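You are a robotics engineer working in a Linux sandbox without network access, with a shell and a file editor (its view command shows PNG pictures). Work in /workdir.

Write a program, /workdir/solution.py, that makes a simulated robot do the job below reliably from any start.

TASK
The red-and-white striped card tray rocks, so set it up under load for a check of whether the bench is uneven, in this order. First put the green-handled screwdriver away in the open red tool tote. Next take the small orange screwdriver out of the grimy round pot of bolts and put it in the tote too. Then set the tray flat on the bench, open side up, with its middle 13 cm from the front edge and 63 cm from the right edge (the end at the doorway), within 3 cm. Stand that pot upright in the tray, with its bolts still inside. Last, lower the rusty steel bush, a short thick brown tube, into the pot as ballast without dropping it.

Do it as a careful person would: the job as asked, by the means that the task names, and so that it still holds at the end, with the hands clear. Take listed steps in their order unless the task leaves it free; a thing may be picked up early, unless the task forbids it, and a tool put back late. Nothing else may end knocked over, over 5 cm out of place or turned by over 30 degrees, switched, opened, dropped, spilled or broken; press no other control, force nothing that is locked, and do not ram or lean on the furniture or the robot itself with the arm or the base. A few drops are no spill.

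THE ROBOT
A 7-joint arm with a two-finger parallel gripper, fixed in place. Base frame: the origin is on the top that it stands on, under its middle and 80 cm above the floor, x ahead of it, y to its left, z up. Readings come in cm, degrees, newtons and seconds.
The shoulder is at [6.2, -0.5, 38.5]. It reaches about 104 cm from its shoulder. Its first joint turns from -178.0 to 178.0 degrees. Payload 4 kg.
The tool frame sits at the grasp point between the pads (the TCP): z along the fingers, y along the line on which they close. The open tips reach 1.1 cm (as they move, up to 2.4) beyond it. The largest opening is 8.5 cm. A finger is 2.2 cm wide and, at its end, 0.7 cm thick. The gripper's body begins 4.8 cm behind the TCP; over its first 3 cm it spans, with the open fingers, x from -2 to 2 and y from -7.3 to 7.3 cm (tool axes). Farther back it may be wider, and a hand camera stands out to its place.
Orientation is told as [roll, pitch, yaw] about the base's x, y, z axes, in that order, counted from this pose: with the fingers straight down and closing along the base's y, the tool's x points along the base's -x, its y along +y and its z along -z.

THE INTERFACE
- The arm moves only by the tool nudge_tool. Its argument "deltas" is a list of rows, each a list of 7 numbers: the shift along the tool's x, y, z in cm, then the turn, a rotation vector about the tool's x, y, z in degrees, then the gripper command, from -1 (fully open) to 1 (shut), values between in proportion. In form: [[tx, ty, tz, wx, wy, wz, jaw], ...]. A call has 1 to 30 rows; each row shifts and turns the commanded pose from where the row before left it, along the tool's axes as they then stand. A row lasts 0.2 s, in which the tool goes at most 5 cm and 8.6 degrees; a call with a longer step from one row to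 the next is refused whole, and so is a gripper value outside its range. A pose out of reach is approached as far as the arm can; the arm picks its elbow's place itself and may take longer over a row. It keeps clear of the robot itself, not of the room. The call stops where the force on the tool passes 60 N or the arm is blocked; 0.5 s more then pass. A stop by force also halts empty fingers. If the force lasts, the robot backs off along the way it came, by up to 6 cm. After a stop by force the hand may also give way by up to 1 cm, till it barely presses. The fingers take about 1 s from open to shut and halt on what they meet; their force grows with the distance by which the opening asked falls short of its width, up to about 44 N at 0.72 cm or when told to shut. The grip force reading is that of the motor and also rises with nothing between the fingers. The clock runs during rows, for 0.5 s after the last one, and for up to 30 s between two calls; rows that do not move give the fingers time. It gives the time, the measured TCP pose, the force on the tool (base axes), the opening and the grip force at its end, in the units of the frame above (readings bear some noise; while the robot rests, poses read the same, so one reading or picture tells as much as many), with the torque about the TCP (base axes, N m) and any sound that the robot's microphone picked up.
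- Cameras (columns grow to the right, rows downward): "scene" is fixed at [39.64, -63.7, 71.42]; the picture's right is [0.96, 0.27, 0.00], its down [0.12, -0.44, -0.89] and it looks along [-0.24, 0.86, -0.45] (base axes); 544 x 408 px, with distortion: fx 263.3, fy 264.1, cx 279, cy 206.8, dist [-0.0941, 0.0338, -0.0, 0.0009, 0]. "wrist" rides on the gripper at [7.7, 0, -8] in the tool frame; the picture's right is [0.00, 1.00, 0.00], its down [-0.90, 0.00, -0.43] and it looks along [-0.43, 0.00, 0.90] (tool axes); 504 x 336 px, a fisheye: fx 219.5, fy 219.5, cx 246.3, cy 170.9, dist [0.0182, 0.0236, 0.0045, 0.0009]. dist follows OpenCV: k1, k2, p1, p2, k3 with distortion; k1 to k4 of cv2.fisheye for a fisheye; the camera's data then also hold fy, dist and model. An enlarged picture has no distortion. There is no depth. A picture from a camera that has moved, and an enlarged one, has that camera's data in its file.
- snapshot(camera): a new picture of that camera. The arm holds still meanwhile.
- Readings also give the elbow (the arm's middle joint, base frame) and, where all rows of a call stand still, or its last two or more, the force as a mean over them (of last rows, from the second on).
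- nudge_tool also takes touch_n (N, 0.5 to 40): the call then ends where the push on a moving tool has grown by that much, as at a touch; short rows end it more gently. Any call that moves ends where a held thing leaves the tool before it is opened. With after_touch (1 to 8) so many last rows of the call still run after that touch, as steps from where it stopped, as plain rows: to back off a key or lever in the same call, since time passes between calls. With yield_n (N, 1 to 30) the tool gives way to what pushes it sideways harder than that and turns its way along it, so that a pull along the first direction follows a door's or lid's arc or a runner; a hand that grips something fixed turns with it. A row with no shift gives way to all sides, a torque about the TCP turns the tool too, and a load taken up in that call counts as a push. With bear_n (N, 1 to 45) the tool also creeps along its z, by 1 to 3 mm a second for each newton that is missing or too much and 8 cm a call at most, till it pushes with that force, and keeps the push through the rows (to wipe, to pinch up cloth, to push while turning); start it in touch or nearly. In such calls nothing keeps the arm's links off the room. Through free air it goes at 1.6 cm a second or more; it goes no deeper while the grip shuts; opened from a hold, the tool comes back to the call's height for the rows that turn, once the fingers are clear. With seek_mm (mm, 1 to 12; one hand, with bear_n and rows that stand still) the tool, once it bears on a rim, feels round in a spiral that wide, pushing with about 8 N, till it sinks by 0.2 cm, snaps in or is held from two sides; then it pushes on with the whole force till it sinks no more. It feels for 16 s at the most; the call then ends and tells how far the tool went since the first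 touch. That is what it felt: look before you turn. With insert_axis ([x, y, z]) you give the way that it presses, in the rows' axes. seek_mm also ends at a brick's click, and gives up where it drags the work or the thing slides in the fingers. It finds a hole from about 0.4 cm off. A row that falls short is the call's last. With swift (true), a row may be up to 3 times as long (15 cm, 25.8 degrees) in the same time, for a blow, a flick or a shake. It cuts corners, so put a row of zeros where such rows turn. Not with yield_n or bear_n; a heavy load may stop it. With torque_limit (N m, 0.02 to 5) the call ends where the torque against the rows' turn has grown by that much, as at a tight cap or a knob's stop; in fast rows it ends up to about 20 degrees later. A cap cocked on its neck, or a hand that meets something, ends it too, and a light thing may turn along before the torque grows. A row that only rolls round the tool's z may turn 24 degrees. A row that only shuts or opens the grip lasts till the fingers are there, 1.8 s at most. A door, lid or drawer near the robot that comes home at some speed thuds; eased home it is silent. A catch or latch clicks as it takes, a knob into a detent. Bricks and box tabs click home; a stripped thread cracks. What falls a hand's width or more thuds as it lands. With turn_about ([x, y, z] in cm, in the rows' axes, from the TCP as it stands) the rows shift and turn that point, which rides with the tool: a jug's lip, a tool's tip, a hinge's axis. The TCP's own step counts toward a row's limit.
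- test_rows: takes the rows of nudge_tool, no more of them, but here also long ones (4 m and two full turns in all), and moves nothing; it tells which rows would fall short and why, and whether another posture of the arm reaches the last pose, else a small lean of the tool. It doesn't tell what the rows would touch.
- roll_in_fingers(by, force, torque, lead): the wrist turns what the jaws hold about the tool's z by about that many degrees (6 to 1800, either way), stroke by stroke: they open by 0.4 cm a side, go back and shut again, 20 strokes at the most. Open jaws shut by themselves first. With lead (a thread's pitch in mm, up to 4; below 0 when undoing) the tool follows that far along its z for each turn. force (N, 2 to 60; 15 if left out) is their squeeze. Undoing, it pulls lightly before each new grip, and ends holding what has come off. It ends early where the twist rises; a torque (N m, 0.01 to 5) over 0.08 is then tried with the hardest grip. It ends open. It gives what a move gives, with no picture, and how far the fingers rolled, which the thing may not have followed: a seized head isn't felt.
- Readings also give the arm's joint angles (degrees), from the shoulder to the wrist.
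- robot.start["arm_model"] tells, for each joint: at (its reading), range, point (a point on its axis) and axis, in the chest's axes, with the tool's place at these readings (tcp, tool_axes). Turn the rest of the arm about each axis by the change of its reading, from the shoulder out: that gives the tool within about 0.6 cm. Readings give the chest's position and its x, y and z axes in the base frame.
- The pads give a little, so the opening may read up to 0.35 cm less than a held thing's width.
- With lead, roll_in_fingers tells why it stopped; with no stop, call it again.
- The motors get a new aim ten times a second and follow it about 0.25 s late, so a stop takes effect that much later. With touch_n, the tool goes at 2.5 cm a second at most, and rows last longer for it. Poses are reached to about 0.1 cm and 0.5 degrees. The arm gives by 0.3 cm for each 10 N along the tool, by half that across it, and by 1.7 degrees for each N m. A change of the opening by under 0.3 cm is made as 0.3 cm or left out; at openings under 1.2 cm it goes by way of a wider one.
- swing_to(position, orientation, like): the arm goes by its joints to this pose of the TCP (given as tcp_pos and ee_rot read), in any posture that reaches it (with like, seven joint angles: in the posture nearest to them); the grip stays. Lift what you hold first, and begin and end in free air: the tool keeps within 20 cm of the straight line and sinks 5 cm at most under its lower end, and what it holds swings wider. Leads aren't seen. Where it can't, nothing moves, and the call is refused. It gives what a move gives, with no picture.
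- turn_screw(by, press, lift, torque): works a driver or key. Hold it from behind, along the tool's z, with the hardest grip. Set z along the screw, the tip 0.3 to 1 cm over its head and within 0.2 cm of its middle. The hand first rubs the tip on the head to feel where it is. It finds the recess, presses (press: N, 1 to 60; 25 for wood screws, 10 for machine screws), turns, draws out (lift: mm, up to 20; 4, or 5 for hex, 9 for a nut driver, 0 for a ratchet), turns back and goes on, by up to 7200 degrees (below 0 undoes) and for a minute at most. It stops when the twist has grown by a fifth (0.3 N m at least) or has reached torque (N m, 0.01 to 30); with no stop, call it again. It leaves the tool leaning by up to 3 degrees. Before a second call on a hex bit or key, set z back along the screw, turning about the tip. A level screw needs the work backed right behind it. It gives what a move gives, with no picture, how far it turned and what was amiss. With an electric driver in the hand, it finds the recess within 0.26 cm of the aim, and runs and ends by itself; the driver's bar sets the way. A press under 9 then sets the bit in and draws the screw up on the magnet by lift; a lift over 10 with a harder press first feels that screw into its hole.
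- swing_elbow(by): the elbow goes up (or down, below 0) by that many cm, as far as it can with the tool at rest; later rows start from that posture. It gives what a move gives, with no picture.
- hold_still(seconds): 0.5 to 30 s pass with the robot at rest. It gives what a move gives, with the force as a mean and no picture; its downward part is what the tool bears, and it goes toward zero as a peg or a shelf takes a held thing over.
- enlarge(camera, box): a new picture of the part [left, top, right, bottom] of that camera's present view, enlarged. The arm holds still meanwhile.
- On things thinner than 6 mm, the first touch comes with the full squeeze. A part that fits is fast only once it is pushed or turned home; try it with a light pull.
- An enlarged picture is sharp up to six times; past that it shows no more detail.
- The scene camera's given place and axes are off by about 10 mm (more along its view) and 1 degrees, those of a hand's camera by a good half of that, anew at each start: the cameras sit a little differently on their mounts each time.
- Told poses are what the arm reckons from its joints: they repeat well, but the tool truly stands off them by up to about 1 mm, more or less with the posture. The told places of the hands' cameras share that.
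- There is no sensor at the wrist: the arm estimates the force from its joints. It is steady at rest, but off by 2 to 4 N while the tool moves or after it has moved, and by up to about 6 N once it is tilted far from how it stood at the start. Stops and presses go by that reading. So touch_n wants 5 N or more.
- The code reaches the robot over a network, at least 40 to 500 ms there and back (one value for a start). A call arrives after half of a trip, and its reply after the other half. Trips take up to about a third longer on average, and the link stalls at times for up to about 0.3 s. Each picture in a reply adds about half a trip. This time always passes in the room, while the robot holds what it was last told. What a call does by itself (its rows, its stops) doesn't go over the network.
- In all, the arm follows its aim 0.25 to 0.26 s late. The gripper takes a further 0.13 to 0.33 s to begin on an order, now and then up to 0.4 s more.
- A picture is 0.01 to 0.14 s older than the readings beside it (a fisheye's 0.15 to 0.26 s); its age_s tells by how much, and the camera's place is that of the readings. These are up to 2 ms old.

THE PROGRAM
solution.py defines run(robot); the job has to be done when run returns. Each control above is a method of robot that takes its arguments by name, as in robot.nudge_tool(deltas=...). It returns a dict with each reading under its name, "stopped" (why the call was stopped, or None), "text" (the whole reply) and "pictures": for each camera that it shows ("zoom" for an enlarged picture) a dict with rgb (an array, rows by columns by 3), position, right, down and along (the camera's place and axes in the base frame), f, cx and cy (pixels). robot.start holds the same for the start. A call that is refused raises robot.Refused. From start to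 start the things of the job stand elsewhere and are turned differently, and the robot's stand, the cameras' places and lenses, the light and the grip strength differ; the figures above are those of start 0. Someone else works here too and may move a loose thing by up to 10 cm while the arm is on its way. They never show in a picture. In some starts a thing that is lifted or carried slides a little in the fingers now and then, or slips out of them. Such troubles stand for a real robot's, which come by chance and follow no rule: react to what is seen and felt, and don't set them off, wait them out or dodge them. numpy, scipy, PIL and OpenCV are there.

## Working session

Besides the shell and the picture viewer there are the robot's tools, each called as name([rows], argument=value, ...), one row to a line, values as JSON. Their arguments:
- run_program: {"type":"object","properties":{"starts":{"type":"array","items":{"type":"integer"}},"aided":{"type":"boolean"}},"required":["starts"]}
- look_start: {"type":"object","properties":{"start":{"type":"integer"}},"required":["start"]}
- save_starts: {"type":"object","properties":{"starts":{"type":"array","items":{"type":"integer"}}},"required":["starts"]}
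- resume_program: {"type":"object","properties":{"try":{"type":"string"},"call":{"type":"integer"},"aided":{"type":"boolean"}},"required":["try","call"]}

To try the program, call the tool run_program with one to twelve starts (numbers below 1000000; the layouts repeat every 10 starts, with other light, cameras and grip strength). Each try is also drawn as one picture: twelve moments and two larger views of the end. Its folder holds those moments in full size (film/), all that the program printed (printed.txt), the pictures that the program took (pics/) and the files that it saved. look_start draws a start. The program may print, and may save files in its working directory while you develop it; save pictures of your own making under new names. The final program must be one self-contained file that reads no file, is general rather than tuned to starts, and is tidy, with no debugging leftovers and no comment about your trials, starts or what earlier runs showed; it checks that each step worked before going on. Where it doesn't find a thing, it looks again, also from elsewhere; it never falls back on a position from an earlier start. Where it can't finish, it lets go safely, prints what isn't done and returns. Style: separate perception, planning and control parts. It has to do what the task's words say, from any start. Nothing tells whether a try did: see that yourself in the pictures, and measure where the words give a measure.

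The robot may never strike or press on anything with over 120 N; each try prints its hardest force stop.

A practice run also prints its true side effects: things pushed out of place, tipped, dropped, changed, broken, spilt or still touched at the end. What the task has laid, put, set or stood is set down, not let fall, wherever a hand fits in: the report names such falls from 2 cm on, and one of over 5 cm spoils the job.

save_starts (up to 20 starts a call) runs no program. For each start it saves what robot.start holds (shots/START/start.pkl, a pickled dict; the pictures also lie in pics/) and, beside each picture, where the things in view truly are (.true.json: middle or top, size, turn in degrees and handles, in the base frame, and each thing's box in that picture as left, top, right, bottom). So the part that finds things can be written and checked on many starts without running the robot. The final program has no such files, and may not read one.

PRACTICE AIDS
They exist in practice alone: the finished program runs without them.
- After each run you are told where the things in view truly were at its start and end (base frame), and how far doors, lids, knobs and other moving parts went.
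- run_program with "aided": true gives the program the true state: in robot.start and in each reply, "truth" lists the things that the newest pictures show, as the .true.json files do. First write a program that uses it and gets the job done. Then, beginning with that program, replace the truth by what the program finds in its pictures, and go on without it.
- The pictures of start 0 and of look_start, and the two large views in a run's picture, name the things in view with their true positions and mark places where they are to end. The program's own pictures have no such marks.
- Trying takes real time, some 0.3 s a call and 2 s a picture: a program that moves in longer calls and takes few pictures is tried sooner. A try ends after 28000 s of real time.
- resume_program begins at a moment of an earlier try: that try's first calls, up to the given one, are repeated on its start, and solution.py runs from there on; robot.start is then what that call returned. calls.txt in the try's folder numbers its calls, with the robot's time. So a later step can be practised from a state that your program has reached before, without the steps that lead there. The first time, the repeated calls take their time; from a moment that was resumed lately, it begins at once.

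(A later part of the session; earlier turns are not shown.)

```bash
cd /workdir && cat src/1_geometry.py src/2_perception.py
```

```text
"""Put two screwdrivers in the tote, then stack tray, pot and bush at a measured spot.

The file has five parts: geometry, perception, planning, control and the job itself.
Lengths are in cm, angles in degrees and forces in N, in the robot's base frame.
"""
import contextlib
import functools
import itertools
from dataclasses import dataclass

import cv2
import numpy as np
from scipy.optimize import least_squares
from scipy.spatial.transform import Rotation

# =====================================================================================
# GEOMETRY: frames, the shapes of the things, and the shape of the robot
# =====================================================================================

UP = np.array([0.0, 0.0, 1.0])
X, Y, Z, YAW, PITCH, ROLL = range(6)  # the entries of a thing's pose


def unit(v):
    return v / np.maximum(np.linalg.norm(v, axis=-1, keepdims=True), 1e-9)


def heading(azimuth):
    """Level unit vector(s) at an azimuth."""
    a = np.radians(azimuth)
    return np.stack([np.cos(a), np.sin(a), np.zeros_like(a)], axis=-1)


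def azimuth_of(v):
    return np.degrees(np.arctan2(v[1], v[0]))


def wrap(angle, period=360.0):
    return (angle + period / 2) % period - period / 2


def turn(axis, angle):
    return Rotation.from_rotvec(unit(np.asarray(axis, float)) * angle, degrees=True).as_matrix()


def aligning(a, b):
    """The smallest rotation that takes the direction a to the direction b."""
    return turn(np.cross(a, b), np.degrees(np.arccos(np.clip(unit(a) @ unit(b), -1, 1))))


def axes_of(pose):
    """Rotation matrix of a pose (x, y, z, yaw, pitch, roll), or of a stack of poses."""
    return Rotation.from_euler("ZYX", np.asarray(pose)[..., 3:], degrees=True).as_matrix()


def tilt_of(pose):
    return np.degrees(np.arccos(np.clip(axes_of(pose)[2, 2], -1, 1)))


def to_local(pose, points):
    return (points - pose[:3]) @ axes_of(pose)


def to_base(pose, points):
    return np.asarray(points, float) @ axes_of(pose).T + pose[:3]


def frame(position, axes):
    """A pose as a 4x4 matrix, the form in which the tool's poses are kept; also for stacks."""
    result = np.zeros((*np.shape(position)[:-1], 4, 4))
    result[..., :3, :3], result[..., :3, 3], result[..., 3, 3] = axes, position, 1.0
    return result


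def frame_of(pose):
    return frame(pose[..., :3], axes_of(pose))


def pose_of(matrix):
    """The pose of a frame. Only round things lean far, so these are told by their z axis alone."""
    if matrix[2, 2] > 0.8:
        return np.r_[matrix[:3, 3], Rotation.from_matrix(matrix[:3, :3]).as_euler("ZYX", degrees=True)]
    return np.r_[matrix[:3, 3], azimuth_of(matrix[:3, 2]), np.degrees(np.arccos(max(matrix[2, 2], -1))), 0.0]


def shifted(frames, by):
    return frame(frames[..., :3, 3] + by, frames[..., :3, :3])


def backed_off(tool, distance):
    return shifted(tool, -distance * tool[:3, 2])


def carried(frames, points):
    """Where points that ride with a frame, or with each of a stack of frames, are."""
    return points @ frames[..., :3, :3].swapaxes(-1, -2) + frames[..., None, :3, 3]


def separation(a, b):
    """The distance and the angle between two frames."""
    angle = Rotation.from_matrix(a[:3, :3].T @ b[:3, :3]).magnitude()
    return np.linalg.norm(b[:3, 3] - a[:3, 3]), np.degrees(angle)


def between(a, b, fractions):
    """Frames on the straight way from one frame to another."""
    fractions = np.asarray(fractions, float)[:, None]
    swing = Rotation.from_matrix(a[:3, :3].T @ b[:3, :3]).as_rotvec()
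    return frame(a[:3, 3] + fractions * (b - a)[:3, 3], a[:3, :3] @ Rotation.from_rotvec(fractions * swing).as_matrix())


def sampled(path, count):
    """A path's waypoints, with so many steps from each to the next."""
    legs = [between(a, b, np.arange(count) / count) for a, b in zip(path, path[1:])]
    return np.concatenate(legs + [path[-1][None]])


def fingers_down(camera_side):
    """The tool's axes with the fingers straight down and the camera at an azimuth."""
    return np.column_stack([heading(camera_side), heading(camera_side - 90.0), -UP])


def box_distance(points, centre, half):
    d = np.abs(points - centre) - half
    return np.linalg.norm(np.maximum(d, 0), axis=-1) + np.minimum(d.max(axis=-1), 0)


def box_points(low, high, step=0.8):
    """Points all over the faces of a box."""
    ticks = [np.linspace(a, b, int(np.ceil((b - a) / step)) + 1) for a, b in zip(low, high)]
    grid = np.stack(np.meshgrid(*ticks, indexing="ij"), axis=-1)
    outer = np.ones(grid.shape[:3], bool)
    outer[1:-1, 1:-1, 1:-1] = False
    return grid[outer]


def thinned(points, cell):
    """One of the points from each cell of a grid."""
    return points[np.unique(np.round(points / cell), axis=0, return_index=True)[1]]


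def ring(radius, z, count):
    return radius * heading(np.arange(count) * 360.0 / count) + z * UP


def along_lines(lines, step):
    """Points on straight lines, and the direction of the line at each."""
    points, tangents = [], []
    for a, b in np.asarray(lines, float):
        count = int(np.ceil(np.linalg.norm(b - a) / step))
        points.append(a + np.outer((np.arange(count) + 0.5) / count, b - a))
        tangents.append(np.tile(unit(b - a), (count, 1)))
    return np.vstack(points), np.vstack(tangents)


def rectangle(half_x, half_y, z):
    corners = [(-half_x, -half_y, z), (half_x, -half_y, z), (half_x, half_y, z), (-half_x, half_y, z)]
    return list(zip(corners, corners[1:] + corners[:1]))


class Round:
    """A thing that is round about its own z axis.

    sections: (z from, z to, radius). rims: (z, radius, side, outer), a circle on an end that faces
    up (+1) or down (-1), which is or isn't its outer edge. paint: (colour, points of that colour).
    """

    def __init__(self, name, sections, rims, paint, step):
        self.name, self.sections, self.rims, self.paint, self.step = name, sections, rims, paint, step
        self.flanks, self.radius = sections, sections[0][2]
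        self.reach = max(np.hypot(max(-a, b), r) for a, b, r in sections)

    def outline(self, eyes):
        """Edge points, their tangents and whether they show, from each eye in the thing's frame."""
        towards, far = unit(eyes * (1, 1, 0))[:, None], np.hypot(eyes[:, :1], eyes[:, 1:2])
        points, tangents, shows = [], [], []
        for z0, z1, radius in self.flanks:
            spine, way = along_lines([(z0 * UP, z1 * UP)], self.step)
            graze = (radius / np.maximum(far, radius))[:, None]
            for side in (-1, 1):
                points.append(spine + radius * (graze * towards + side * np.sqrt(1 - graze ** 2) * np.cross(UP, towards)))
                tangents.append(way)
                shows.append(far > 1.4 * radius)
        for z, radius, side, outer in self.rims:
            circle = ring(radius, z, int(min(40, max(8, 2 * np.pi * radius / self.step))))
            points.append(np.broadcast_to(circle, (len(eyes), *circle.shape)))
            tangents.append(unit(np.cross(UP, circle)))
            shows.append((side * (eyes[:, 2:] - z) > 3.0) | (outer & (eyes[:, :2] @ circle[:, :2].T > 0.3 * radius * far + radius ** 2)))
        shows = [np.broadcast_to(show, part.shape[:2]) for show, part in zip(shows, points)]
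        return np.hstack(points), np.vstack(tangents), np.hstack(shows)

    def surface(self):
        return np.vstack([ring(r, z, max(6, int(8 * r))) for a, b, r in self.sections
                          for z in np.linspace(a, b, int((b - a) / 0.8) + 2)])

    def distance(self, points):
        out = np.hypot(points[..., 0], points[..., 1])
        flat = np.stack([out, points[..., 2]], axis=-1)
        return np.min([box_distance(flat, (0, (a + b) / 2), (r, (b - a) / 2))
                       for a, b, r in self.sections], axis=0)


class Pot(Round):
    RADIUS, WALL, HEIGHT, FLOOR = 5.05, 0.5, 6.6, 0.4  # RADIUS is that of the wall's middle

    def __init__(self):
        super().__init__("pot of bolts", [(0.0, self.HEIGHT, 5.3)],
                         [(self.HEIGHT, 5.3, 1, True), (self.HEIGHT, 5.0, 1, False)],
                         [("dark", ring(3.6, self.HEIGHT, 12))], 0.8)
        self.flanks = []  # the wall is as dark as the bench, so the rim alone counts

    @classmethod
    def holds(cls, pot, pose):
        """Whether a thing at a pose is down inside the pot."""
        x, y, z = to_local(pot, pose[:3])
        return bool(np.hypot(x, y) < cls.RADIUS - 1.0 and z < cls.HEIGHT - 0.6)

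    def distance(self, points):
        flat = np.stack([np.hypot(points[..., 0], points[..., 1]), points[..., 2]], axis=-1)
        wall = box_distance(flat, (self.RADIUS, self.HEIGHT / 2), (self.WALL / 2, self.HEIGHT / 2))
        return np.minimum(wall, box_distance(flat, (0, self.FLOOR / 2), (self.RADIUS, self.FLOOR / 2)))


class Tray:
    """A shallow box. Its long walls both lean to its +y side, so the rim lies askew over the floor."""
    name = "card tray"
    FOOT, RIM, SKEW, HEIGHT, FLOOR = (9.33, 5.33), (9.75, 5.37), 0.48, 2.15, 0.4  # FOOT and RIM: half sizes
    reach = 11.2

    def __init__(self):
        rim = along_lines(np.array(rectangle(*self.RIM, self.HEIGHT)) + (0, self.SKEW, 0), 0.9)
        foot = along_lines(rectangle(*self.FOOT, 0.1), 0.9)
        self.edges = np.vstack([rim[0], foot[0]]), np.vstack([rim[1], foot[1]])
        self.paint = [("cream", np.array([(x, y, self.FLOOR) for x in (-8, -6.5, 6.5, 8) for y in (-3, 0, 3)])),
                      ("stripes", along_lines(rectangle(9.5, 5.35, 1.1), 1.2)[0] + (0, self.SKEW / 2, 0))]

    def outline(self, eyes):
        points = np.broadcast_to(self.edges[0], (len(eyes), *self.edges[0].shape))
        return points, self.edges[1], np.ones(points.shape[:2], bool)

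    def surface(self):
        return np.vstack([along_lines(rectangle(*self.FOOT, z), 0.9)[0] for z in (0.0, self.HEIGHT)])

    @classmethod
    def outside(cls, points):
        """How far outside the walls points are, seen from above."""
        return box_distance(points[..., :2], 0.0, cls.FOOT)

    @classmethod
    def holds(cls, tray, pose):
        """Whether a thing at a pose has its middle within the walls."""
        return bool(cls.outside(to_local(tray, pose[:3])) < 0)

    def distance(self, points):
        outside = self.outside(points)
        wall = box_distance(np.stack([outside, points[..., 2]], axis=-1), (0, self.HEIGHT / 2), (0.2, self.HEIGHT / 2))
        return np.minimum(wall, np.hypot(np.maximum(outside, 0), points[..., 2] - self.FLOOR))


class Tote:
    """An open box with a gable at each end and a carrying bar between the gables."""
    name = "tool tote"
    LONG, WIDE, WALL, TOP, BAR, BAR_RADIUS, FLOOR = 20.0, 10.0, 9.0, 18.0, 16.4, 0.92, 0.3
    reach = 24.0

    def __init__(self):
        gable = [(-self.WIDE, self.WALL), (-2.0, self.TOP), (2.0, self.TOP), (self.WIDE, self.WALL)]
        lines = [((x, *a), (x, *b)) for x in (-self.LONG, self.LONG) for a, b in zip(gable, gable[1:])]
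        lines += [((-self.LONG, y, self.WALL), (self.LONG, y, self.WALL)) for y in (-self.WIDE, self.WIDE)]
        self.edges = along_lines(lines, 1.5)
        self.bar = along_lines([((-19, 0, self.BAR), (19, 0, self.BAR))], 2.0)
        inside = [(x, y, 7.0) for x in np.linspace(-19, 19, 11) for y in (-9, -6, 6, 9)]
        ends = [(x, y, 13.0) for x in (-self.LONG, self.LONG) for y in (-5, -3, 3, 5)]
        self.paint = [("red", np.array(inside + ends * 2, float))]

    def outline(self, eyes):
        across = self.BAR_RADIUS * unit(np.cross((1, 0, 0), eyes - self.BAR * UP))[:, None]
        rims = np.broadcast_to(self.edges[0], (len(eyes), *self.edges[0].shape))
        points = np.hstack([rims, self.bar[0] + across, self.bar[0] - across])
        return points, np.vstack([self.edges[1], self.bar[1], self.bar[1]]), np.ones(points.shape[:2], bool)

    @classmethod
    def holds(cls, tote, pose):
        """Whether a thing at a pose is down inside the tote."""
        return bool(np.all(np.abs(to_local(tote, pose[:3])) < (cls.LONG, cls.WIDE, cls.WALL - 2)))

    def distance(self, points):
        """Distance to the walls, the gables and the bar; the floor is left out."""
        x, y, z = np.abs(points[..., 0]), np.abs(points[..., 1]), points[..., 2]
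        wall = np.hypot(np.maximum(np.abs(y - self.WIDE + 0.15) - 0.15, 0), np.maximum(z - self.WALL, 0))
        bar = np.maximum(np.hypot(y, z - self.BAR) - self.BAR_RADIUS, 0)
        lengthwise = np.hypot(np.minimum(wall, bar), np.maximum(x - self.LONG - 0.6, 0))
        slope = 0.747 * (y - self.WIDE) + 0.664 * (z - self.WALL)
        beside = np.maximum(np.maximum(slope, 0), np.maximum(y - self.WIDE, z - self.TOP))
        return np.minimum(lengthwise, np.hypot(np.maximum(np.abs(x - self.LONG + 0.15) - 0.15, 0), beside))


def spine(z0, z1, count):
    return np.outer(np.linspace(z0, z1, count), UP)


# A screwdriver's origin is where its handle is gripped, and its z axis points to the tip.
GREEN = Round("green screwdriver", [(-4.3, 2.3, 1.3), (2.6, 4.4, 1.0), (4.6, 15.4, 0.28)],
              [(-4.8, 0.87, -1, True), (4.3, 1.1, 1, True)], [("green", spine(-4.2, 4.0, 12))], 0.4)
ORANGE = Round("orange screwdriver", [(-2.4, -0.6, 0.76), (-0.6, 2.4, 0.66), (2.5, 7.6, 0.19)],
               [(-2.4, 0.72, -1, True), (-0.6, 0.76, 1, True), (2.4, 0.66, 1, True)],
               [("orange", spine(-2.2, -0.8, 5)), ("grey", spine(0.2, 2.0, 5))], 0.35)
BUSH = Round("steel bush", [(-3.3, 3.3, 2.1)],
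             [(3.3, 2.1, 1, True), (3.3, 1.48, 1, False), (-3.3, 2.1, -1, True), (-3.3, 1.48, -1, False)],
             [("brown", np.vstack([ring(1.3, z, 6) for z in (-2.6, 0.0, 2.6)]))], 0.5)
BOLT = Round("bolt", [(-1.95, -1.25, 0.8), (-1.25, 1.95, 0.4)],
             [(-1.95, 0.8, -1, True), (-1.25, 0.8, 1, True), (1.95, 0.4, 1, True)], [], 0.25)
POT, TRAY, TOTE = Pot(), Tray(), Tote()
SCREWDRIVERS = (GREEN, ORANGE)


class Hand:
    """The gripper with its cameras and the wrist, in the tool frame."""
    MAX_OPENING = 8.5
    CAMERA = np.array([7.7, 0.0, -8.1])
    SIGHT = unit(np.array([-0.21, 0.0, 1.0]))  # a line of sight that passes well clear of the fingers

    @staticmethod
    def finger_joint(opening):
        y = opening / 2 + 0.75
        return y, -7.65 + np.sqrt(5.7 ** 2 - (y - 1.3) ** 2)

    @classmethod
    def tip(cls, opening):
        """How far the fingertips reach beyond the TCP."""
        return cls.finger_joint(opening)[1] + 4.4

    @staticmethod
    def link(a, b, radius, half_width):
        a, b = np.array(a), np.array(b)
        normal = radius * unit(b - a)[::-1] * (-1, 1)
        middle = a + np.outer(np.linspace(0, 1, 8), b - a)
        cap = ring(radius, 0, 6)[:, :2]
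        profile = np.vstack([middle + normal, middle - normal, a + cap, b + cap])
        return np.vstack([np.insert(profile, 0, x, axis=1) for x in np.linspace(-half_width, half_width, 3)])

    @classmethod
    def finger_parts(cls, opening):
        """Convex parts of both fingers, the two pads first."""
< truncated lines 345-648 >
...(seen[0]))


def climb(score, pose, free, step, finest, reach):
    """Pattern search over the free entries of a pose; a turn is scaled to move the far end by a step."""
    moves = np.zeros((3 ** len(free), 6))
    moves[:, free] = list(itertools.product((0, -1, 1), repeat=len(free)))
    moves[:, 3:] *= np.degrees(1 / reach)
    for _ in range(60):
        best = np.argmax(score(pose + step * moves))
        pose = pose + step * moves[best]
        if best == 0:
            step /= 2
            if step < finest:
                break
    return pose


def refine(shape, views, pose, free, blur_cm=0.25, place=frame_of, doubt=lambda poses: 0.0):
    """Slide a pose onto the edges, from a coarse blur down to a fine one.

    place makes frames of poses, and doubt gives what unlikely poses lose of their score.
    """
    def fine_scores(poses):
        frames = place(poses)
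        return edge_scores(shape, views, frames, 0.04, True)[0] + 0.1 * colour_scores(shape, views, frames) - 4 * doubt(poses)

    for blur in (0.6, 0.25, 0.1):
        if blur <= blur_cm:
            pose = climb(lambda p: match_scores(shape, views, place(p), blur) - doubt(p), pose, free, blur, blur / 2, shape.reach)
    return assess(shape, views, place(climb(fine_scores, pose, free, 0.08, 0.01, shape.reach)))


def pose_grid(centre, radius, step, z, yaws=(0.0,), pitch=0.0):
    ticks = np.arange(-radius, radius + step / 2, step)
    grid = np.stack(np.meshgrid(ticks, ticks, [0.0], yaws, [pitch], [0.0]), axis=-1).reshape(-1, 6)
    return grid[np.hypot(grid[:, X], grid[:, Y]) <= radius] + (centre[0], centre[1], z, 0, 0, 0)


def peaks(poses, scores, count, apart):
    """The best few poses that lie apart from each other."""
    found, scores = [], scores.copy()
    while len(found) < count and np.isfinite(scores).any():
        found.append(poses[np.argmax(scores)])
        scores[np.linalg.norm(poses[:, :2] - found[-1][:2], axis=1) < apart] = -np.inf
    return found


def best_of(sightings):
    return max(sightings, key=lambda s: s.score, default=None)


def with_colour(shape, views, poses, least):
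    """The poses at which the shape's colours show well enough to look for its edges."""
    return poses[in_batches(lambda f: colour_scores(shape, views, f), frame_of(poses)) >= least]


def search_grid(shape, views, poses, free, blur_cm, least_colour):
    poses = with_colour(shape, views, poses, least_colour)
    if not len(poses):
        return None
    starts = peaks(poses, match_scores(shape, views, frame_of(poses), blur_cm), 4, 1.5)
    return best_of(refine(shape, views, pose, free, blur_cm) for pose in starts)


# ---- the things

def red_patch(view):
    """The middle of the largest red patch, taken to be at the height of the tote's walls, and its area."""
    patches = blobs(view, "red", 200)
    if not patches:
        return None, 0.0
    points = view.on_level(patches[0], Tote.WALL)
    area = (np.linalg.norm(points - view.eye, axis=1) ** 2).sum() / view.focal ** 2
    return np.median(points, axis=0), area


def find_tote(views, centre, radius):
    poses = pose_grid(centre, radius, 1.5, 0.0, np.arange(-90.0, 90.0, 5.0))
    scores = in_batches(lambda f: colour_scores(TOTE, views, f), frame_of(poses))
    poses = poses[np.argsort(-scores)[:1500]]
    starts = peaks(poses, match_scores(TOTE, views, frame_of(poses), 0.6), 4, 2.0)
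    tote = best_of(refine(TOTE, views, pose, [X, Y, YAW], 0.6) for pose in starts)
    if tote.at[:3, 0] @ tote.at[:3, 3] < 0:
        tote.at[:3, :2] *= -1  # its x is to point away from the robot
    return tote


def find_tray(views, centre, radius):
    spots = pose_grid(centre, radius, 1.0, 0.0)
    stripes = [view.on_level(np.argwhere(view.colour("stripes") > 0.5)[::20, ::-1], 1.1) for view in views]
    near = sum((np.linalg.norm(spots[:, None, :2] - s[None, :, :2], axis=2) < Tray.reach).sum(axis=1) for s in stripes)
    spots = spots[np.argsort(-near)[:700]]
    poses = np.vstack([spots + yaw * np.eye(6)[YAW] for yaw in np.arange(-90.0, 90.0, 5.0)])
    tray = search_grid(TRAY, views, poses, [X, Y, YAW], 0.6, 0.2)
    if tray is None:
        return None
    starts = [np.r_[to_base(tray.pose, (0, shift * Tray.SKEW, 0)), tray.pose[YAW] + half_turn, 0, 0]
              for shift, half_turn in ((0, 0), (-1, 0), (1, 0), (0, 180), (1, 180), (2, 180))]
    return best_of(refine(TRAY, views, start, [X, Y, YAW], 0.1) for start in starts)


def find_pot(views, centre, radius):
    """Find the rim, then how high it is and, where that is too high for a pot that stands, how it leans."""
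    def from_rim(poses):
        return frame_of(poses) @ frame(-Pot.HEIGHT * UP, np.eye(3))

    poses = np.vstack([pose_grid(centre, radius, 0.35, z) for z in (0.2, 1.2)])
    rough = search_grid(POT, views, poses, [X, Y, Z], 0.25, 0.35)
    if rough is None:
        return None
    poses = np.vstack([pose_grid(rough.pose, 0.8, 0.08, z) for z in np.arange(0.0, 2.5, 0.15)])
    scores = in_batches(lambda f: edge_scores(POT, views, f, 0.06)[0], frame_of(poses))
    level = refine(POT, views, poses[np.argmax(scores)], [X, Y, Z], 0.0)
    if level.pose[Z] < Tray.FLOOR + 0.45:
        return level
    leaning = refine(POT, views, level.pose + Pot.HEIGHT * np.eye(6)[Z], [X, Y, Z, PITCH, ROLL], 0.25, from_rim)
    return leaning if leaning.edges > level.edges + 0.04 else level


def find_bolts(views, pot):
    """The poses of the bolts that lie on the pot's floor."""
    poses = pose_grid(pot, 3.4, 0.2, pot[Z] + Pot.FLOOR + 0.7, np.arange(0.0, 360.0, 8.0), 90.0)
    scores, bolts = in_batches(lambda f: edge_scores(BOLT, views, f, 0.1)[0], frame_of(poses)), []
    while scores.max() > 0.28:
        bolts.append(poses[np.argmax(scores)])
        scores[BOLT.distance(to_local(bolts[-1], poses[:, :3])) < 0.8] = 0.0
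    return bolts


def find_standing_bush(views, centre, radius):
    return search_grid(BUSH, views, pose_grid(centre, radius, 0.3, 3.4), [X, Y, Z], 0.1, 0.25)


def find_lying_bush(views, centre, radius):
    poses = pose_grid(centre, radius, 0.6, 2.1, np.arange(-90.0, 90.0, 12.0), 90.0)
    sighting = search_grid(BUSH, views, poses, [X, Y, Z, YAW], 0.25, 0.25)
    return sighting if sighting is not None and abs(sighting.pose[Z] - 2.5) < 0.9 else None


def find_bush_in_pot(views, pot):
    """On the bolts the bush may stand, lean or lie; None where it isn't there."""
    poses = np.vstack([pose_grid(pot, 3.0, 0.5, pot[Z] + z, np.arange(0.0, 360.0, 15 / np.sin(np.radians(pitch))), pitch)
                       for pitch in np.arange(8.0, 90.0, 15.0) for z in (2.8, 3.7, 4.6)])
    sighting = search_grid(BUSH, views, poses, [X, Y, Z, YAW, PITCH], 0.25, 0.25)
    return sighting if sighting is not None and sighting.edges > 0.45 and sighting.seen > 0.9 else None


def meeting_point(eyes, rays):
    """The point nearest to some rays, and its largest distance from them."""
    across = np.eye(3) - rays[:, :, None] * rays[:, None, :]
    point = np.linalg.solve(across.sum(axis=0) + 1e-9 * np.eye(3), np.einsum("nij,nj->i", across, eyes))
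    return point, np.linalg.norm(np.einsum("nij,nj->ni", across, point - eyes), axis=1).max()


def colour_spots(views, colour, areas, centre, radius):
    """Points at which two views see a patch of that colour and size (in cm^2), best agreeing first."""
    rays = []
    for view in views:
        per_cm2 = (view.focal / np.linalg.norm(view.eye - np.r_[centre[:2], 2.0])) ** 2
        patches = [p for p in blobs(view, colour, 0.5 * areas[0] * per_cm2) if len(p) < 2 * areas[1] * per_cm2]
        rays.append([view.rays(patch.mean(axis=0)) for patch in patches])
    spots = []
    for i, j in itertools.combinations(range(len(views)), 2):
        for pair in itertools.product(rays[i], rays[j]):
            point, miss = meeting_point(np.array([views[i].eye, views[j].eye]), np.array(pair))
            if miss < 1.5 and -3 < point[2] < 14 and np.linalg.norm(point[:2] - centre[:2]) < radius:
                spots.append(np.r_[point[:2], max(point[2], 0.8), miss])
    spots = np.array(spots).reshape(-1, 4)
    return [spot[:3] for spot in peaks(spots, -spots[:, 3], 5, 1.5)]


def find_screwdriver(shape, views, centre, radius):
    """Find the coloured part in two views, then the way in which the rest points."""
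    colour, patch = shape.paint[0]
    area = np.ptp(patch[:, 2]) * 2 * shape.radius
    turns = np.array(list(itertools.product(np.arange(0.0, 360.0, 4.0), np.arange(62.0, 146.0, 6.0), [0.0])))
    sightings = []
    for spot in colour_spots(views, colour, (0.5 * area, 1.5 * area), centre, radius):
        poses = np.hstack([np.zeros_like(turns), turns])
        ways = axes_of(poses)[:, :, 2]
        poses[:, :3] = spot - patch[:, 2].mean() * ways
        poses = poses[poses[:, Z] + shape.sections[-1][1] * ways[:, 2] > -2.0]
        scores = match_scores(shape, views, frame_of(poses), 0.25)
        for _ in range(2):
            start = poses[np.argmax(scores)]
            scores[np.abs(wrap(poses[:, YAW] - start[YAW])) < 30] = -np.inf
            sightings.append(refine(shape, views, start, [X, Y, Z, YAW, PITCH]))
    return best_of(sightings)


def find(shape, views, centre, radius):
    """The best sighting of a thing within a radius of a place, or None where none is convincing."""
    finders = {TOTE: [find_tote], TRAY: [find_tray], POT: [find_pot], BUSH: [find_standing_bush, find_lying_bush]}
    for finder in finders.get(shape, [functools.partial(find_screwdriver, shape)]):
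        sighting = finder(views, centre, radius)
        if convincing(shape, sighting) and sighting.seen > 0.9 and sighting.pose[Z] > -1.0:
            return sighting
    return None


def convincing(shape, sighting):
    edges, colour = {TOTE: (0.55, 0.5), TRAY: (0.45, 0.25), POT: (0.55, 0.4), BUSH: (0.55, 0.3),
                     GREEN: (0.4, 0.55), ORANGE: (0.3, 0.5)}[shape]
    return sighting is not None and sighting.edges > edges and sighting.colour > colour and sighting.seen > 0.3


def find_again(shape, view, pose, radius):
    """Where one view shows a thing that is still at a pose, or has been pushed along the bench from it."""
    if shape in (TOTE, TRAY):
        free, blur, shifts = [X, Y, YAW], 0.6, pose_grid((0, 0), radius, 1.0, 0.0, np.arange(-30.0, 31.0, 5.0))
    else:
        free, blur, shifts = [X, Y], 0.25, pose_grid((0, 0), radius, 0.5, 0.0)
    stayed, moved = refine(shape, [view], pose, free, 0.1), search_grid(shape, [view], pose + shifts, free, blur, 0.1)
    return moved if moved is not None and moved.score > stayed.score + 0.08 else stayed


def find_in_hand(shape, view, tool, in_hand, opening):
    """Where a held thing is, given that it can only slide and turn between the pads and sag a little."""
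    pads = backed_off(tool, 1.0 - Hand.tip(opening))
    from_pads = np.linalg.inv(pads) @ tool @ in_hand

    def place(slides):
        return pads @ frame_of(slides) @ from_pads

    def doubt(slides):
        return 0.05 * np.linalg.norm(slides * (1, 3, 1, 0, 0.1, 0.1), axis=1)

    steps = np.arange(-2.0, 2.1, 0.4)
    slides = np.array(list(itertools.product(steps, [0], steps, [0], np.arange(-28, 29, 4), [0])), float)
    starts = [np.zeros(6), slides[np.argmax(match_scores(shape, [view], place(slides), 0.1) - doubt(slides))]]
    firm, slid = (refine(shape, [view], start, [X, Y, Z, PITCH, ROLL], 0.1, place, doubt) for start in starts)
    return slid if slid.score > firm.score + 0.1 else firm


# ---- the bench

@dataclass
class Bench:
    corner: np.ndarray  # where the front edge meets the right edge
    azimuth: float  # along the front edge, towards the right

    def point(self, from_right, from_front):
        return (self.corner - np.multiply.outer(from_right, heading(self.azimuth))
                + np.multiply.outer(from_front, heading(self.azimuth + 90)))

    def measure(self, points):
        """Distances from the right edge and from the front edge."""
        offset = points - self.corner
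        return -offset @ heading(self.azimuth), offset @ heading(self.azimuth + 90)


def border_scores(views, lines, span, blur_cm, sharp=False):
    """How well lines (x, y, 0, azimuth, ...) are borders with the dark top on their left and the floor on their right."""
    ways, left = heading(lines[:, YAW])[:, None], heading(lines[:, YAW] + 90)[:, None]
    points = lines[:, None, :3] + span[:, None] * ways
    total, weight = 0.0, 0.0
    for view in views:
        support, clear = view.edge_support(points, np.broadcast_to(ways, points.shape), blur_cm, sharp)
        top, top_clear = view.colour_at("light", points + 0.8 * left)
        floor, floor_clear = np.moveaxis([view.colour_at("light", points - d * left) for d in (1.5, 5.0, 10.0)], 1, 0)
        contrast = (ramp(floor / (top + 1.0), 1.2, 1.7) * floor_clear).sum(axis=0) / np.maximum(floor_clear.sum(axis=0), 1)
        total, weight = total + (clear * top_clear * contrast * support).sum(axis=1), weight + clear.sum(axis=1)
    return total / np.maximum(weight, len(span))


def find_border(views, lines, span, free):
    line = lines[np.argmax(in_batches(lambda p: border_scores(views, p, span, 0.6), lines))]
    for blur, sharp in ((0.25, False), (0.08, True)):
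        line = climb(lambda p: border_scores(views, p, span, blur, sharp), line, free, 2 * blur, blur / 4, np.ptp(span))
    return line, float(border_scores(views, line[None], span, 0.25)[0])


def find_bench(views, tote):
    """The bench's front right corner. The robot and the tote both stand on the bench, the tote further right."""
    for view in views:
        view.hide_behind(to_base(tote, np.vstack([TOTE.edges[0], TOTE.edges[0] * (1, 1, 0)])))
    middle, rough = 0.6 * tote[:3], azimuth_of(tote)
    lines = np.array([np.r_[middle + d * heading(rough + 90), rough + a, 0, 0]
                      for d in np.arange(-40.0, 0.0, 0.6) for a in np.arange(-30.0, 30.0, 0.8)])
    front, front_score = find_border(views, lines, np.linspace(-40, 50, 61), [X, Y, YAW])
    lines = np.array([np.r_[front[:3] + d * heading(front[YAW]), front[YAW] + 90, 0, 0]
                      for d in np.arange(20.0, 110.0, 0.4)])
    right, right_score = find_border(views, lines, np.linspace(0.5, 55, 50), [X, Y])
    along = (right[:3] - front[:3]) @ heading(front[YAW])
    return Bench(front[:3] + along * heading(front[YAW]), front[YAW]), min(front_score, right_score)


def colour_balance(views, bench):
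    """The gains that give the bench's top, in views from above, the colour that the colour maps count on."""
    points = bench.point(*np.meshgrid(np.linspace(45, 85, 41), np.linspace(2, 22, 21)))
    colours = [view.sample(view.raw, view.project(points))[view.sample(view.clear(), view.project(points)) > 0.9]
               for view in views]
    colours = np.vstack(colours)
    low, high = np.percentile(colours.sum(axis=1), (20, 60))  # the things on the bench are lighter
    return (53.0, 47.5, 40.0) / colours[(low <= colours.sum(axis=1)) & (colours.sum(axis=1) <= high)].mean(axis=0)
```

```bash
cd /workdir && sed -n 340,425p src/1_geometry.py && sed -n 1,235p src/2_perception.py
```

```text
        return np.vstack([np.insert(profile, 0, x, axis=1) for x in np.linspace(-half_width, half_width, 3)])

    @classmethod
    def finger_parts(cls, opening):
        """Convex parts of both fingers, the two pads first."""
        (y, z), tip, face = cls.finger_joint(opening), cls.tip(opening), opening / 2
        table = [0.0, 2.5, 4.0, 8.5]
        knuckle = (np.interp(opening, table, [5.4, 5.75, 6.0, 6.35]),
                   np.interp(opening, table, [-6.4, -6.9, -7.3, -8.7]))
        parts = [box_points((-1.1, face, tip - 3.75), (1.1, face + 0.7, tip)),
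                 box_points((-0.8, face + 0.7, tip - 4.4), (0.8, face + 1.3, tip - 0.6)),
                 cls.link((y + 1.7, z - 0.6), knuckle, 0.65, 1.35),
                 cls.link((y, z), (1.3, -7.65), 0.6, 1.95)]
        return [part * (1, side, 1) for part in parts for side in (1, -1)]

    @staticmethod
    def body_parts():
        """The palm, the box on its back, the camera, its bracket, the sensor head and the wrist."""
        return [box_points((-2.0, -3.0, -7.0), (2.0, 3.0, -4.8), 1.2),
                box_points((-2.0, -4.3, -10.5), (2.0, 4.3, -7.0), 1.2),
                box_points((-5.4, -1.7, -12.0), (-3.1, 1.7, -8.4), 1.0),
                box_points((6.5, -1.3, -11.5), (9.7, 1.3, -8.3), 1.0),
                box_points((3.7, -0.6, -12.6), (6.8, 0.6, -10.2), 1.2),
                box_points((3.5, -4.6, -16.5), (7.7, 4.6, -13.7), 1.2),
                np.vstack([ring(3.75, z, 20) for z in np.arange(-10.0, -27.0, -1.2)])]

    @classmethod
    @functools.cache
    def points(cls, opening):
        return thinned(np.vstack(cls.finger_parts(opening) + cls.body_parts()), 0.5)


class Blocks:
    """Fixed surroundings, as boxes given by their lowest and their highest corner."""

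    def __init__(self, *boxes):
        self.boxes = np.array(boxes, float)

    def distance(self, points):
        return np.min([box_distance(points, (low + high) / 2, (high - low) / 2) for low, high in self.boxes], axis=0)


# The robot's base plate, column and mast.
STAND = Blocks([(-12.2, -12, -1), (12.2, 21.6, 10.3)], [(-12, -7, 0), (13, 20.5, 60)])
# Behind the bench's clear front strip lie flat things, then tall ones; from the front right corner.
FLAT_CLUTTER = Blocks([(-300, 25, -1), (0, 90, 3.5)])
TALL_CLUTTER = Blocks([(-300, 37, -1), (0, 90, 20)])


class Kinematics:
    """The arm as two links and a ball wrist, with the elbow up and in the plane of the arm."""
    # The joint angles to keep to: short of the stops, and with little twist in the forearm.
    LOWEST = np.array([-170, 2, -170, 7, -80, -112, -150])
    HIGHEST = np.array([170, 120, 170, 143, 80, 112, 150])

    def __init__(self, start):
        model = start["arm_model"]
        points = np.array(model["point"])
        self.shoulder = np.r_[points[0, :2], points[1, 2]] + start["chest position"]
        self.upper, self.fore, self.hand = np.linalg.norm(np.diff([*points[1::2], model["tcp"]], axis=0), axis=1)

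    def joints(self, tools):
        """The joint angles for a tool pose, or for a stack of them, and the wrist's distance."""
        wrist = tools[..., :3, 3] - self.hand * tools[..., :3, 2] - self.shoulder
        far = np.linalg.norm(wrist, axis=-1)
        elbow = np.arccos(np.clip((far ** 2 - self.upper ** 2 - self.fore ** 2) / (2 * self.upper * self.fore), -1, 1))
        lift = np.arccos(wrist[..., 2] / far) - np.arctan2(self.fore * np.sin(elbow), self.upper + self.fore * np.cos(elbow))
        swing = np.arctan2(wrist[..., 1], wrist[..., 0])
        forearm = Rotation.from_euler("ZY", np.stack([swing, lift + elbow], axis=-1)).as_matrix()
        rest = forearm.swapaxes(-1, -2) @ tools[..., :3, :3]
        x, y, z = np.moveaxis(rest[..., :, 2], -1, 0)
        twist, bend, roll = -np.arctan2(y, x), np.arctan2(np.hypot(x, y), z), np.arctan2(rest[..., 2, 1], rest[..., 2, 0])
        # With the fingers in the plane of the arm, the wrist bends either way and needs no twist.
        wrist = np.where(np.abs(y) < 0.07, [0 * far, np.arctan2(x, z), wrap(twist + roll, 2 * np.pi)], [twist, bend, roll])
        return np.degrees(np.stack([swing, lift, 0 * far, elbow, *wrist], axis=-1)), far

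    def comfort(self, tools):
        """About how many degrees the tightest joint has to spare; below 0, the pose is to be avoided."""
        joints, far = self.joints(tools)
        spare = np.minimum(joints - self.LOWEST, self.HIGHEST - joints).min(axis=-1)
        return np.minimum(spare, 5 * (self.upper + self.fore - 3.0 - far))

    def spin(self, tools):
        """How far the wrist is wound up."""
        joints = self.joints(tools)[0]
        return joints[..., 4] + joints[..., 6]
# =====================================================================================
# PERCEPTION: pictures in, poses out
# =====================================================================================

@dataclass
class Sighting:
    at: np.ndarray  # the thing's frame
    edges: float  # how well the outline lies on edges in the pictures, up to 1
    colour: float  # how much of the thing has its colours, up to 1
    seen: float  # the share of the outline that is in view

    @property
    def pose(self):
        return pose_of(self.at)

    @property
    def score(self):
        return self.edges + 0.5 * self.colour


class View:
    """An enlarged (so undistorted) picture of the hand's camera, and where it was taken from."""

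    def __init__(self, picture, tool, opening, mount, gains):
        self.raw, self.focal = picture["rgb"], float(picture["f"])
        self.centre = np.array([picture["cx"], picture["cy"]], float)
        self.told_eye = np.array(picture["position"], float)
        self.told_axes = Rotation.from_matrix(
            np.column_stack([picture["right"], picture["down"], picture["along"]])).as_matrix()
        self.screens = [carried(tool, part) for part in Hand.finger_parts(opening) + Hand.body_parts()[:2]]
        self.set_gains(gains)
        self.set_mount(mount)

    def set_gains(self, gains):
        """Correct the picture's brightness and colour cast."""
        self.rgb, self.cache = np.minimum(self.raw * gains, 255).astype(np.float32), {}

    def set_mount(self, mount):
        """Correct the told pose by the camera's shift and turn on its mount."""
        self.eye = self.told_eye + self.told_axes @ mount[:3]
        self.axes = self.told_axes @ Rotation.from_rotvec(mount[3:], degrees=True).as_matrix()
        self.cache.pop("clear", None)

    def hide_behind(self, points):
        """Leave out the part of the picture that a convex thing hides."""
        self.screens.append(points)
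        self.cache.pop("clear", None)

    def project(self, points):
        local = (points - self.eye) @ self.axes
        return self.centre + self.focal * local[..., :2] / np.maximum(local[..., 2:], 0.5)

    def rays(self, pixels):
        return unit(np.insert((pixels - self.centre) / self.focal, 2, 1.0, axis=-1) @ self.axes.T)

    def on_level(self, pixels, z):
        """Where the rays through these pixels meet the level z."""
        rays = self.rays(np.asarray(pixels, float))
        return self.eye + rays * (z - self.eye[2]) / np.minimum(rays[..., 2:], -0.05)

    def sample(self, image, pixels):
        """Values of an image at an (n, m, 2) array of pixels; 0 outside of it."""
        pixels = np.ascontiguousarray(pixels, np.float32)
        return cv2.remap(image, pixels, None, cv2.INTER_LINEAR, borderMode=cv2.BORDER_CONSTANT)

    def cached(self, key, make):
        if key not in self.cache:
            self.cache[key] = make()
        return self.cache[key]

    def clear(self):
        """1 where the hand doesn't hide the room, else 0."""
        def make():
            mask = np.ones(self.rgb.shape[:2], np.uint8)
            for screen in self.screens:
                cv2.fillConvexPoly(mask, cv2.convexHull(np.round(self.project(screen)).astype(np.int32)), 0)
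            return cv2.erode(mask, np.ones((7, 7), np.uint8)).astype(np.float32)
        return self.cached("clear", make)

    def edge_field(self, blur, sharp):
        """Edge directions as double-angle vectors, their length levelling off or (sharp) not."""
        def make():
            image = cv2.GaussianBlur(np.sqrt(self.rgb / 255), (0, 0), blur)
            dx, dy = (cv2.Sobel(image, cv2.CV_32F, i, 1 - i) * (blur + 0.4) * 2.5 / 8 for i in (1, 0))
            xx, yy, xy = (dx * dx).mean(axis=2), (dy * dy).mean(axis=2), (dx * dy).mean(axis=2)
            power = xx + yy
            weight = (power + 0.02 ** 2) ** -0.75 if sharp else 1 / (power + 0.025 ** 2)
            return np.dstack([(xx - yy) * weight, 2 * xy * weight])
        return self.cached(("edges", blur, sharp), make)

    def edge_support(self, points, tangents, blur_cm, sharp=False):
        """How strongly an edge runs through each point along its tangent, and whether it is in view."""
        pixels = self.project(points)
        way = unit(self.project(points + 0.05 * tangents) - pixels)
        blur = blur_cm * self.focal / np.linalg.norm(points[len(points) // 2, 0] - self.eye)
        blur = min((0.7, 1.0, 1.5, 2.2, 3.3, 5.0, 7.5), key=lambda b: abs(np.log(b / blur)))
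        field = self.sample(self.edge_field(blur, sharp), pixels)
        support = field[..., 0] * (way[..., 1] ** 2 - way[..., 0] ** 2) - field[..., 1] * 2 * way.prod(axis=-1)
        return support, self.sample(self.clear(), pixels)

    def colour(self, name):
        return self.cached(name, lambda: colour_map(self.rgb, name))

    def colour_at(self, name, points):
        pixels = self.project(points)
        return self.sample(self.colour(name), pixels), self.sample(self.clear(), pixels)


def ramp(value, low, high):
    return np.clip((value - low) / (high - low), 0, 1)


def colour_map(rgb, name):
    """How much each pixel has the named colour, from 0 to 1; for "light", how bright it is."""
    r, g, b = cv2.split(cv2.GaussianBlur(rgb, (0, 0), 0.8) + 3.0)
    if name == "red":
        return ramp(r / np.maximum(g, b), 1.2, 1.5) * ramp(b / g, 0.66, 0.78)
    if name == "green":
        return ramp(g / r, 1.04, 1.2) * ramp(g / b, 1.02, 1.15)
    if name == "orange":
        return ramp(r / g, 1.5, 1.75) * ramp(g / b, 1.15, 1.3) * ramp(r, 90, 130)
    if name == "grey":
        return ramp(b / r, 0.72, 0.86) * ramp(g, 170, 130)
    if name == "cream":
        return ramp(g, 85, 125) * ramp(r / g, 1.3, 1.2)
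    if name == "brown":
        return ramp(r / b, 1.12, 1.28) * ramp(r / g, 1.5, 1.35) * ramp(g, 40, 62) * ramp(g, 150, 120)
    if name == "dark":
        return ramp(g, 105, 75)
    if name == "stripes":
        near = np.ones((15, 15), np.uint8)
        red = ramp(r / np.maximum(g, b), 1.3, 1.7) * ramp(r, 60, 90)
        return cv2.dilate(red, near) * cv2.dilate(colour_map(rgb, "cream"), near)
    return g


def blobs(view, colour, min_area):
    """Pixel lists of the patches of a colour, the largest first."""
    mask = (view.colour(colour) * view.clear() > 0.5).astype(np.uint8)
    count, labels, stats, _ = cv2.connectedComponentsWithStats(
        cv2.morphologyEx(mask, cv2.MORPH_CLOSE, np.ones((5, 5), np.uint8)))
    order = [i for i in 1 + np.argsort(-stats[1:count, cv2.CC_STAT_AREA]) if stats[i, cv2.CC_STAT_AREA] >= min_area]
    return [np.argwhere(labels == i)[:, ::-1].astype(float) for i in order[:8]]


# ---- the camera's mount

def image_features(view):
    grey = (255 * (cv2.cvtColor(view.raw, cv2.COLOR_RGB2GRAY) / 255.0) ** 0.6).astype(np.uint8)
    sift = cv2.SIFT_create(2500, contrastThreshold=0.01, enable_precise_upscale=True)
    keys, descriptors = sift.detectAndCompute(grey, view.clear().astype(np.uint8))
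    if descriptors is None or len(keys) < 2:
        return None
    return np.array([k.pt for k in keys]), np.sqrt(descriptors / descriptors.sum(axis=1, keepdims=True))


def epipolar_error(a, b, pixels_a, pixels_b):
    """By how many pixels matched features miss being rays that meet."""
    rays_a, rays_b, baseline = a.rays(pixels_a), b.rays(pixels_b), unit(b.eye - a.eye)
    plane_a, plane_b = np.cross(baseline, rays_a), np.cross(baseline, rays_b)
    scale = np.sqrt((plane_a ** 2).sum(axis=1) / b.focal ** 2 + (plane_b ** 2).sum(axis=1) / a.focal ** 2)
    return (plane_a * rays_b).sum(axis=1) / scale


def calibrate_mount(views):
    """The camera's offset on its mount that makes the views agree, and how many features then do."""
    features, matches = [image_features(view) for view in views], []
    for i, j in itertools.combinations(range(len(views)), 2):
        if features[i] is None or features[j] is None or np.linalg.norm(views[i].eye - views[j].eye) < 3:
            continue
        pairs = cv2.BFMatcher().knnMatch(features[i][1], features[j][1], k=2)
        good = [best for best, second in pairs if best.distance < 0.8 * second.distance]
        a, b = features[i][0][[m.queryIdx for m in good]], features[j][0][[m.trainIdx for m in good]]
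        likely = np.abs(epipolar_error(views[i], views[j], a, b)) < 0.06 * views[i].focal
        if likely.sum() > 5:
            matches.append((views[i], views[j], a[likely], b[likely]))

    def residuals(mount):
        for view in views:
            view.set_mount(mount)
        return np.concatenate([epipolar_error(*match) for match in matches] + [mount])

    mount = np.zeros(6)
    for scale in (4.0, 1.5, 0.5):
        mount = least_squares(residuals, mount, loss="cauchy", f_scale=scale).x
    return mount, int((np.abs(residuals(mount)[:-6]) < 1.0).sum())


# ---- fitting a shape to views

def edge_scores(shape, views, frames, blur_cm, sharp=False):
    """For each frame, the mean edge support of the shape's outline, and the share of it in view."""
    total, weight, whole = 0.0, 0.0, 0.0
    for view in views:
        points, tangents, shows = shape.outline(np.einsum("nji,nj->ni", frames[:, :3, :3], view.eye - frames[:, :3, 3]))
        support, clear = view.edge_support(carried(frames, points), tangents @ frames[:, :3, :3].swapaxes(1, 2), blur_cm, sharp)
        total = total + (support * clear * shows).sum(axis=1)
        weight = weight + (clear * shows).sum(axis=1)
        whole = np.maximum(whole, shows.sum(axis=1))
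    return total / np.maximum(weight, 0.38 * shows.shape[1]), np.minimum(weight / (whole + 1e-6), 1.0)


def colour_scores(shape, views, frames):
    """For each frame, how well the shape's colours are there, as the geometric mean over them."""
    score = 1.0
    for name, patch in shape.paint:
        samples = [view.colour_at(name, carried(frames, patch)) for view in views]
        total = sum((value * clear).sum(axis=1) for value, clear in samples)
        score = score * total / np.maximum(sum(clear.sum(axis=1) for _, clear in samples), 0.4 * len(patch))
    return score ** (1 / len(shape.paint))


def in_batches(score, poses):
    return np.concatenate([score(poses[i:i + 1500]) for i in range(0, len(poses), 1500)])


def match_scores(shape, views, frames, blur_cm):
    return in_batches(lambda f: edge_scores(shape, views, f, blur_cm)[0] + 0.5 * colour_scores(shape, views, f), frames)


def assess(shape, views, at):
    edges, seen = edge_scores(shape, views, at[None], 0.06)
    return Sighting(at, float(edges[0]), float(colour_scores(shape, views, at[None])[0]), float(seen[0]))


def climb(score, pose, free, step, finest, reach):
    """Pattern search over the free entries of a pose; a turn is scaled to move the far end by a step."""
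    moves = np.zeros((3 ** len(free), 6))
    moves[:, free] = list(itertools.product((0, -1, 1), repeat=len(free)))
    moves[:, 3:] *= np.degrees(1 / reach)
    for _ in range(60):
        best = np.argmax(score(pose + step * moves))
        pose = pose + step * moves[best]
        if best == 0:
            step /= 2
```

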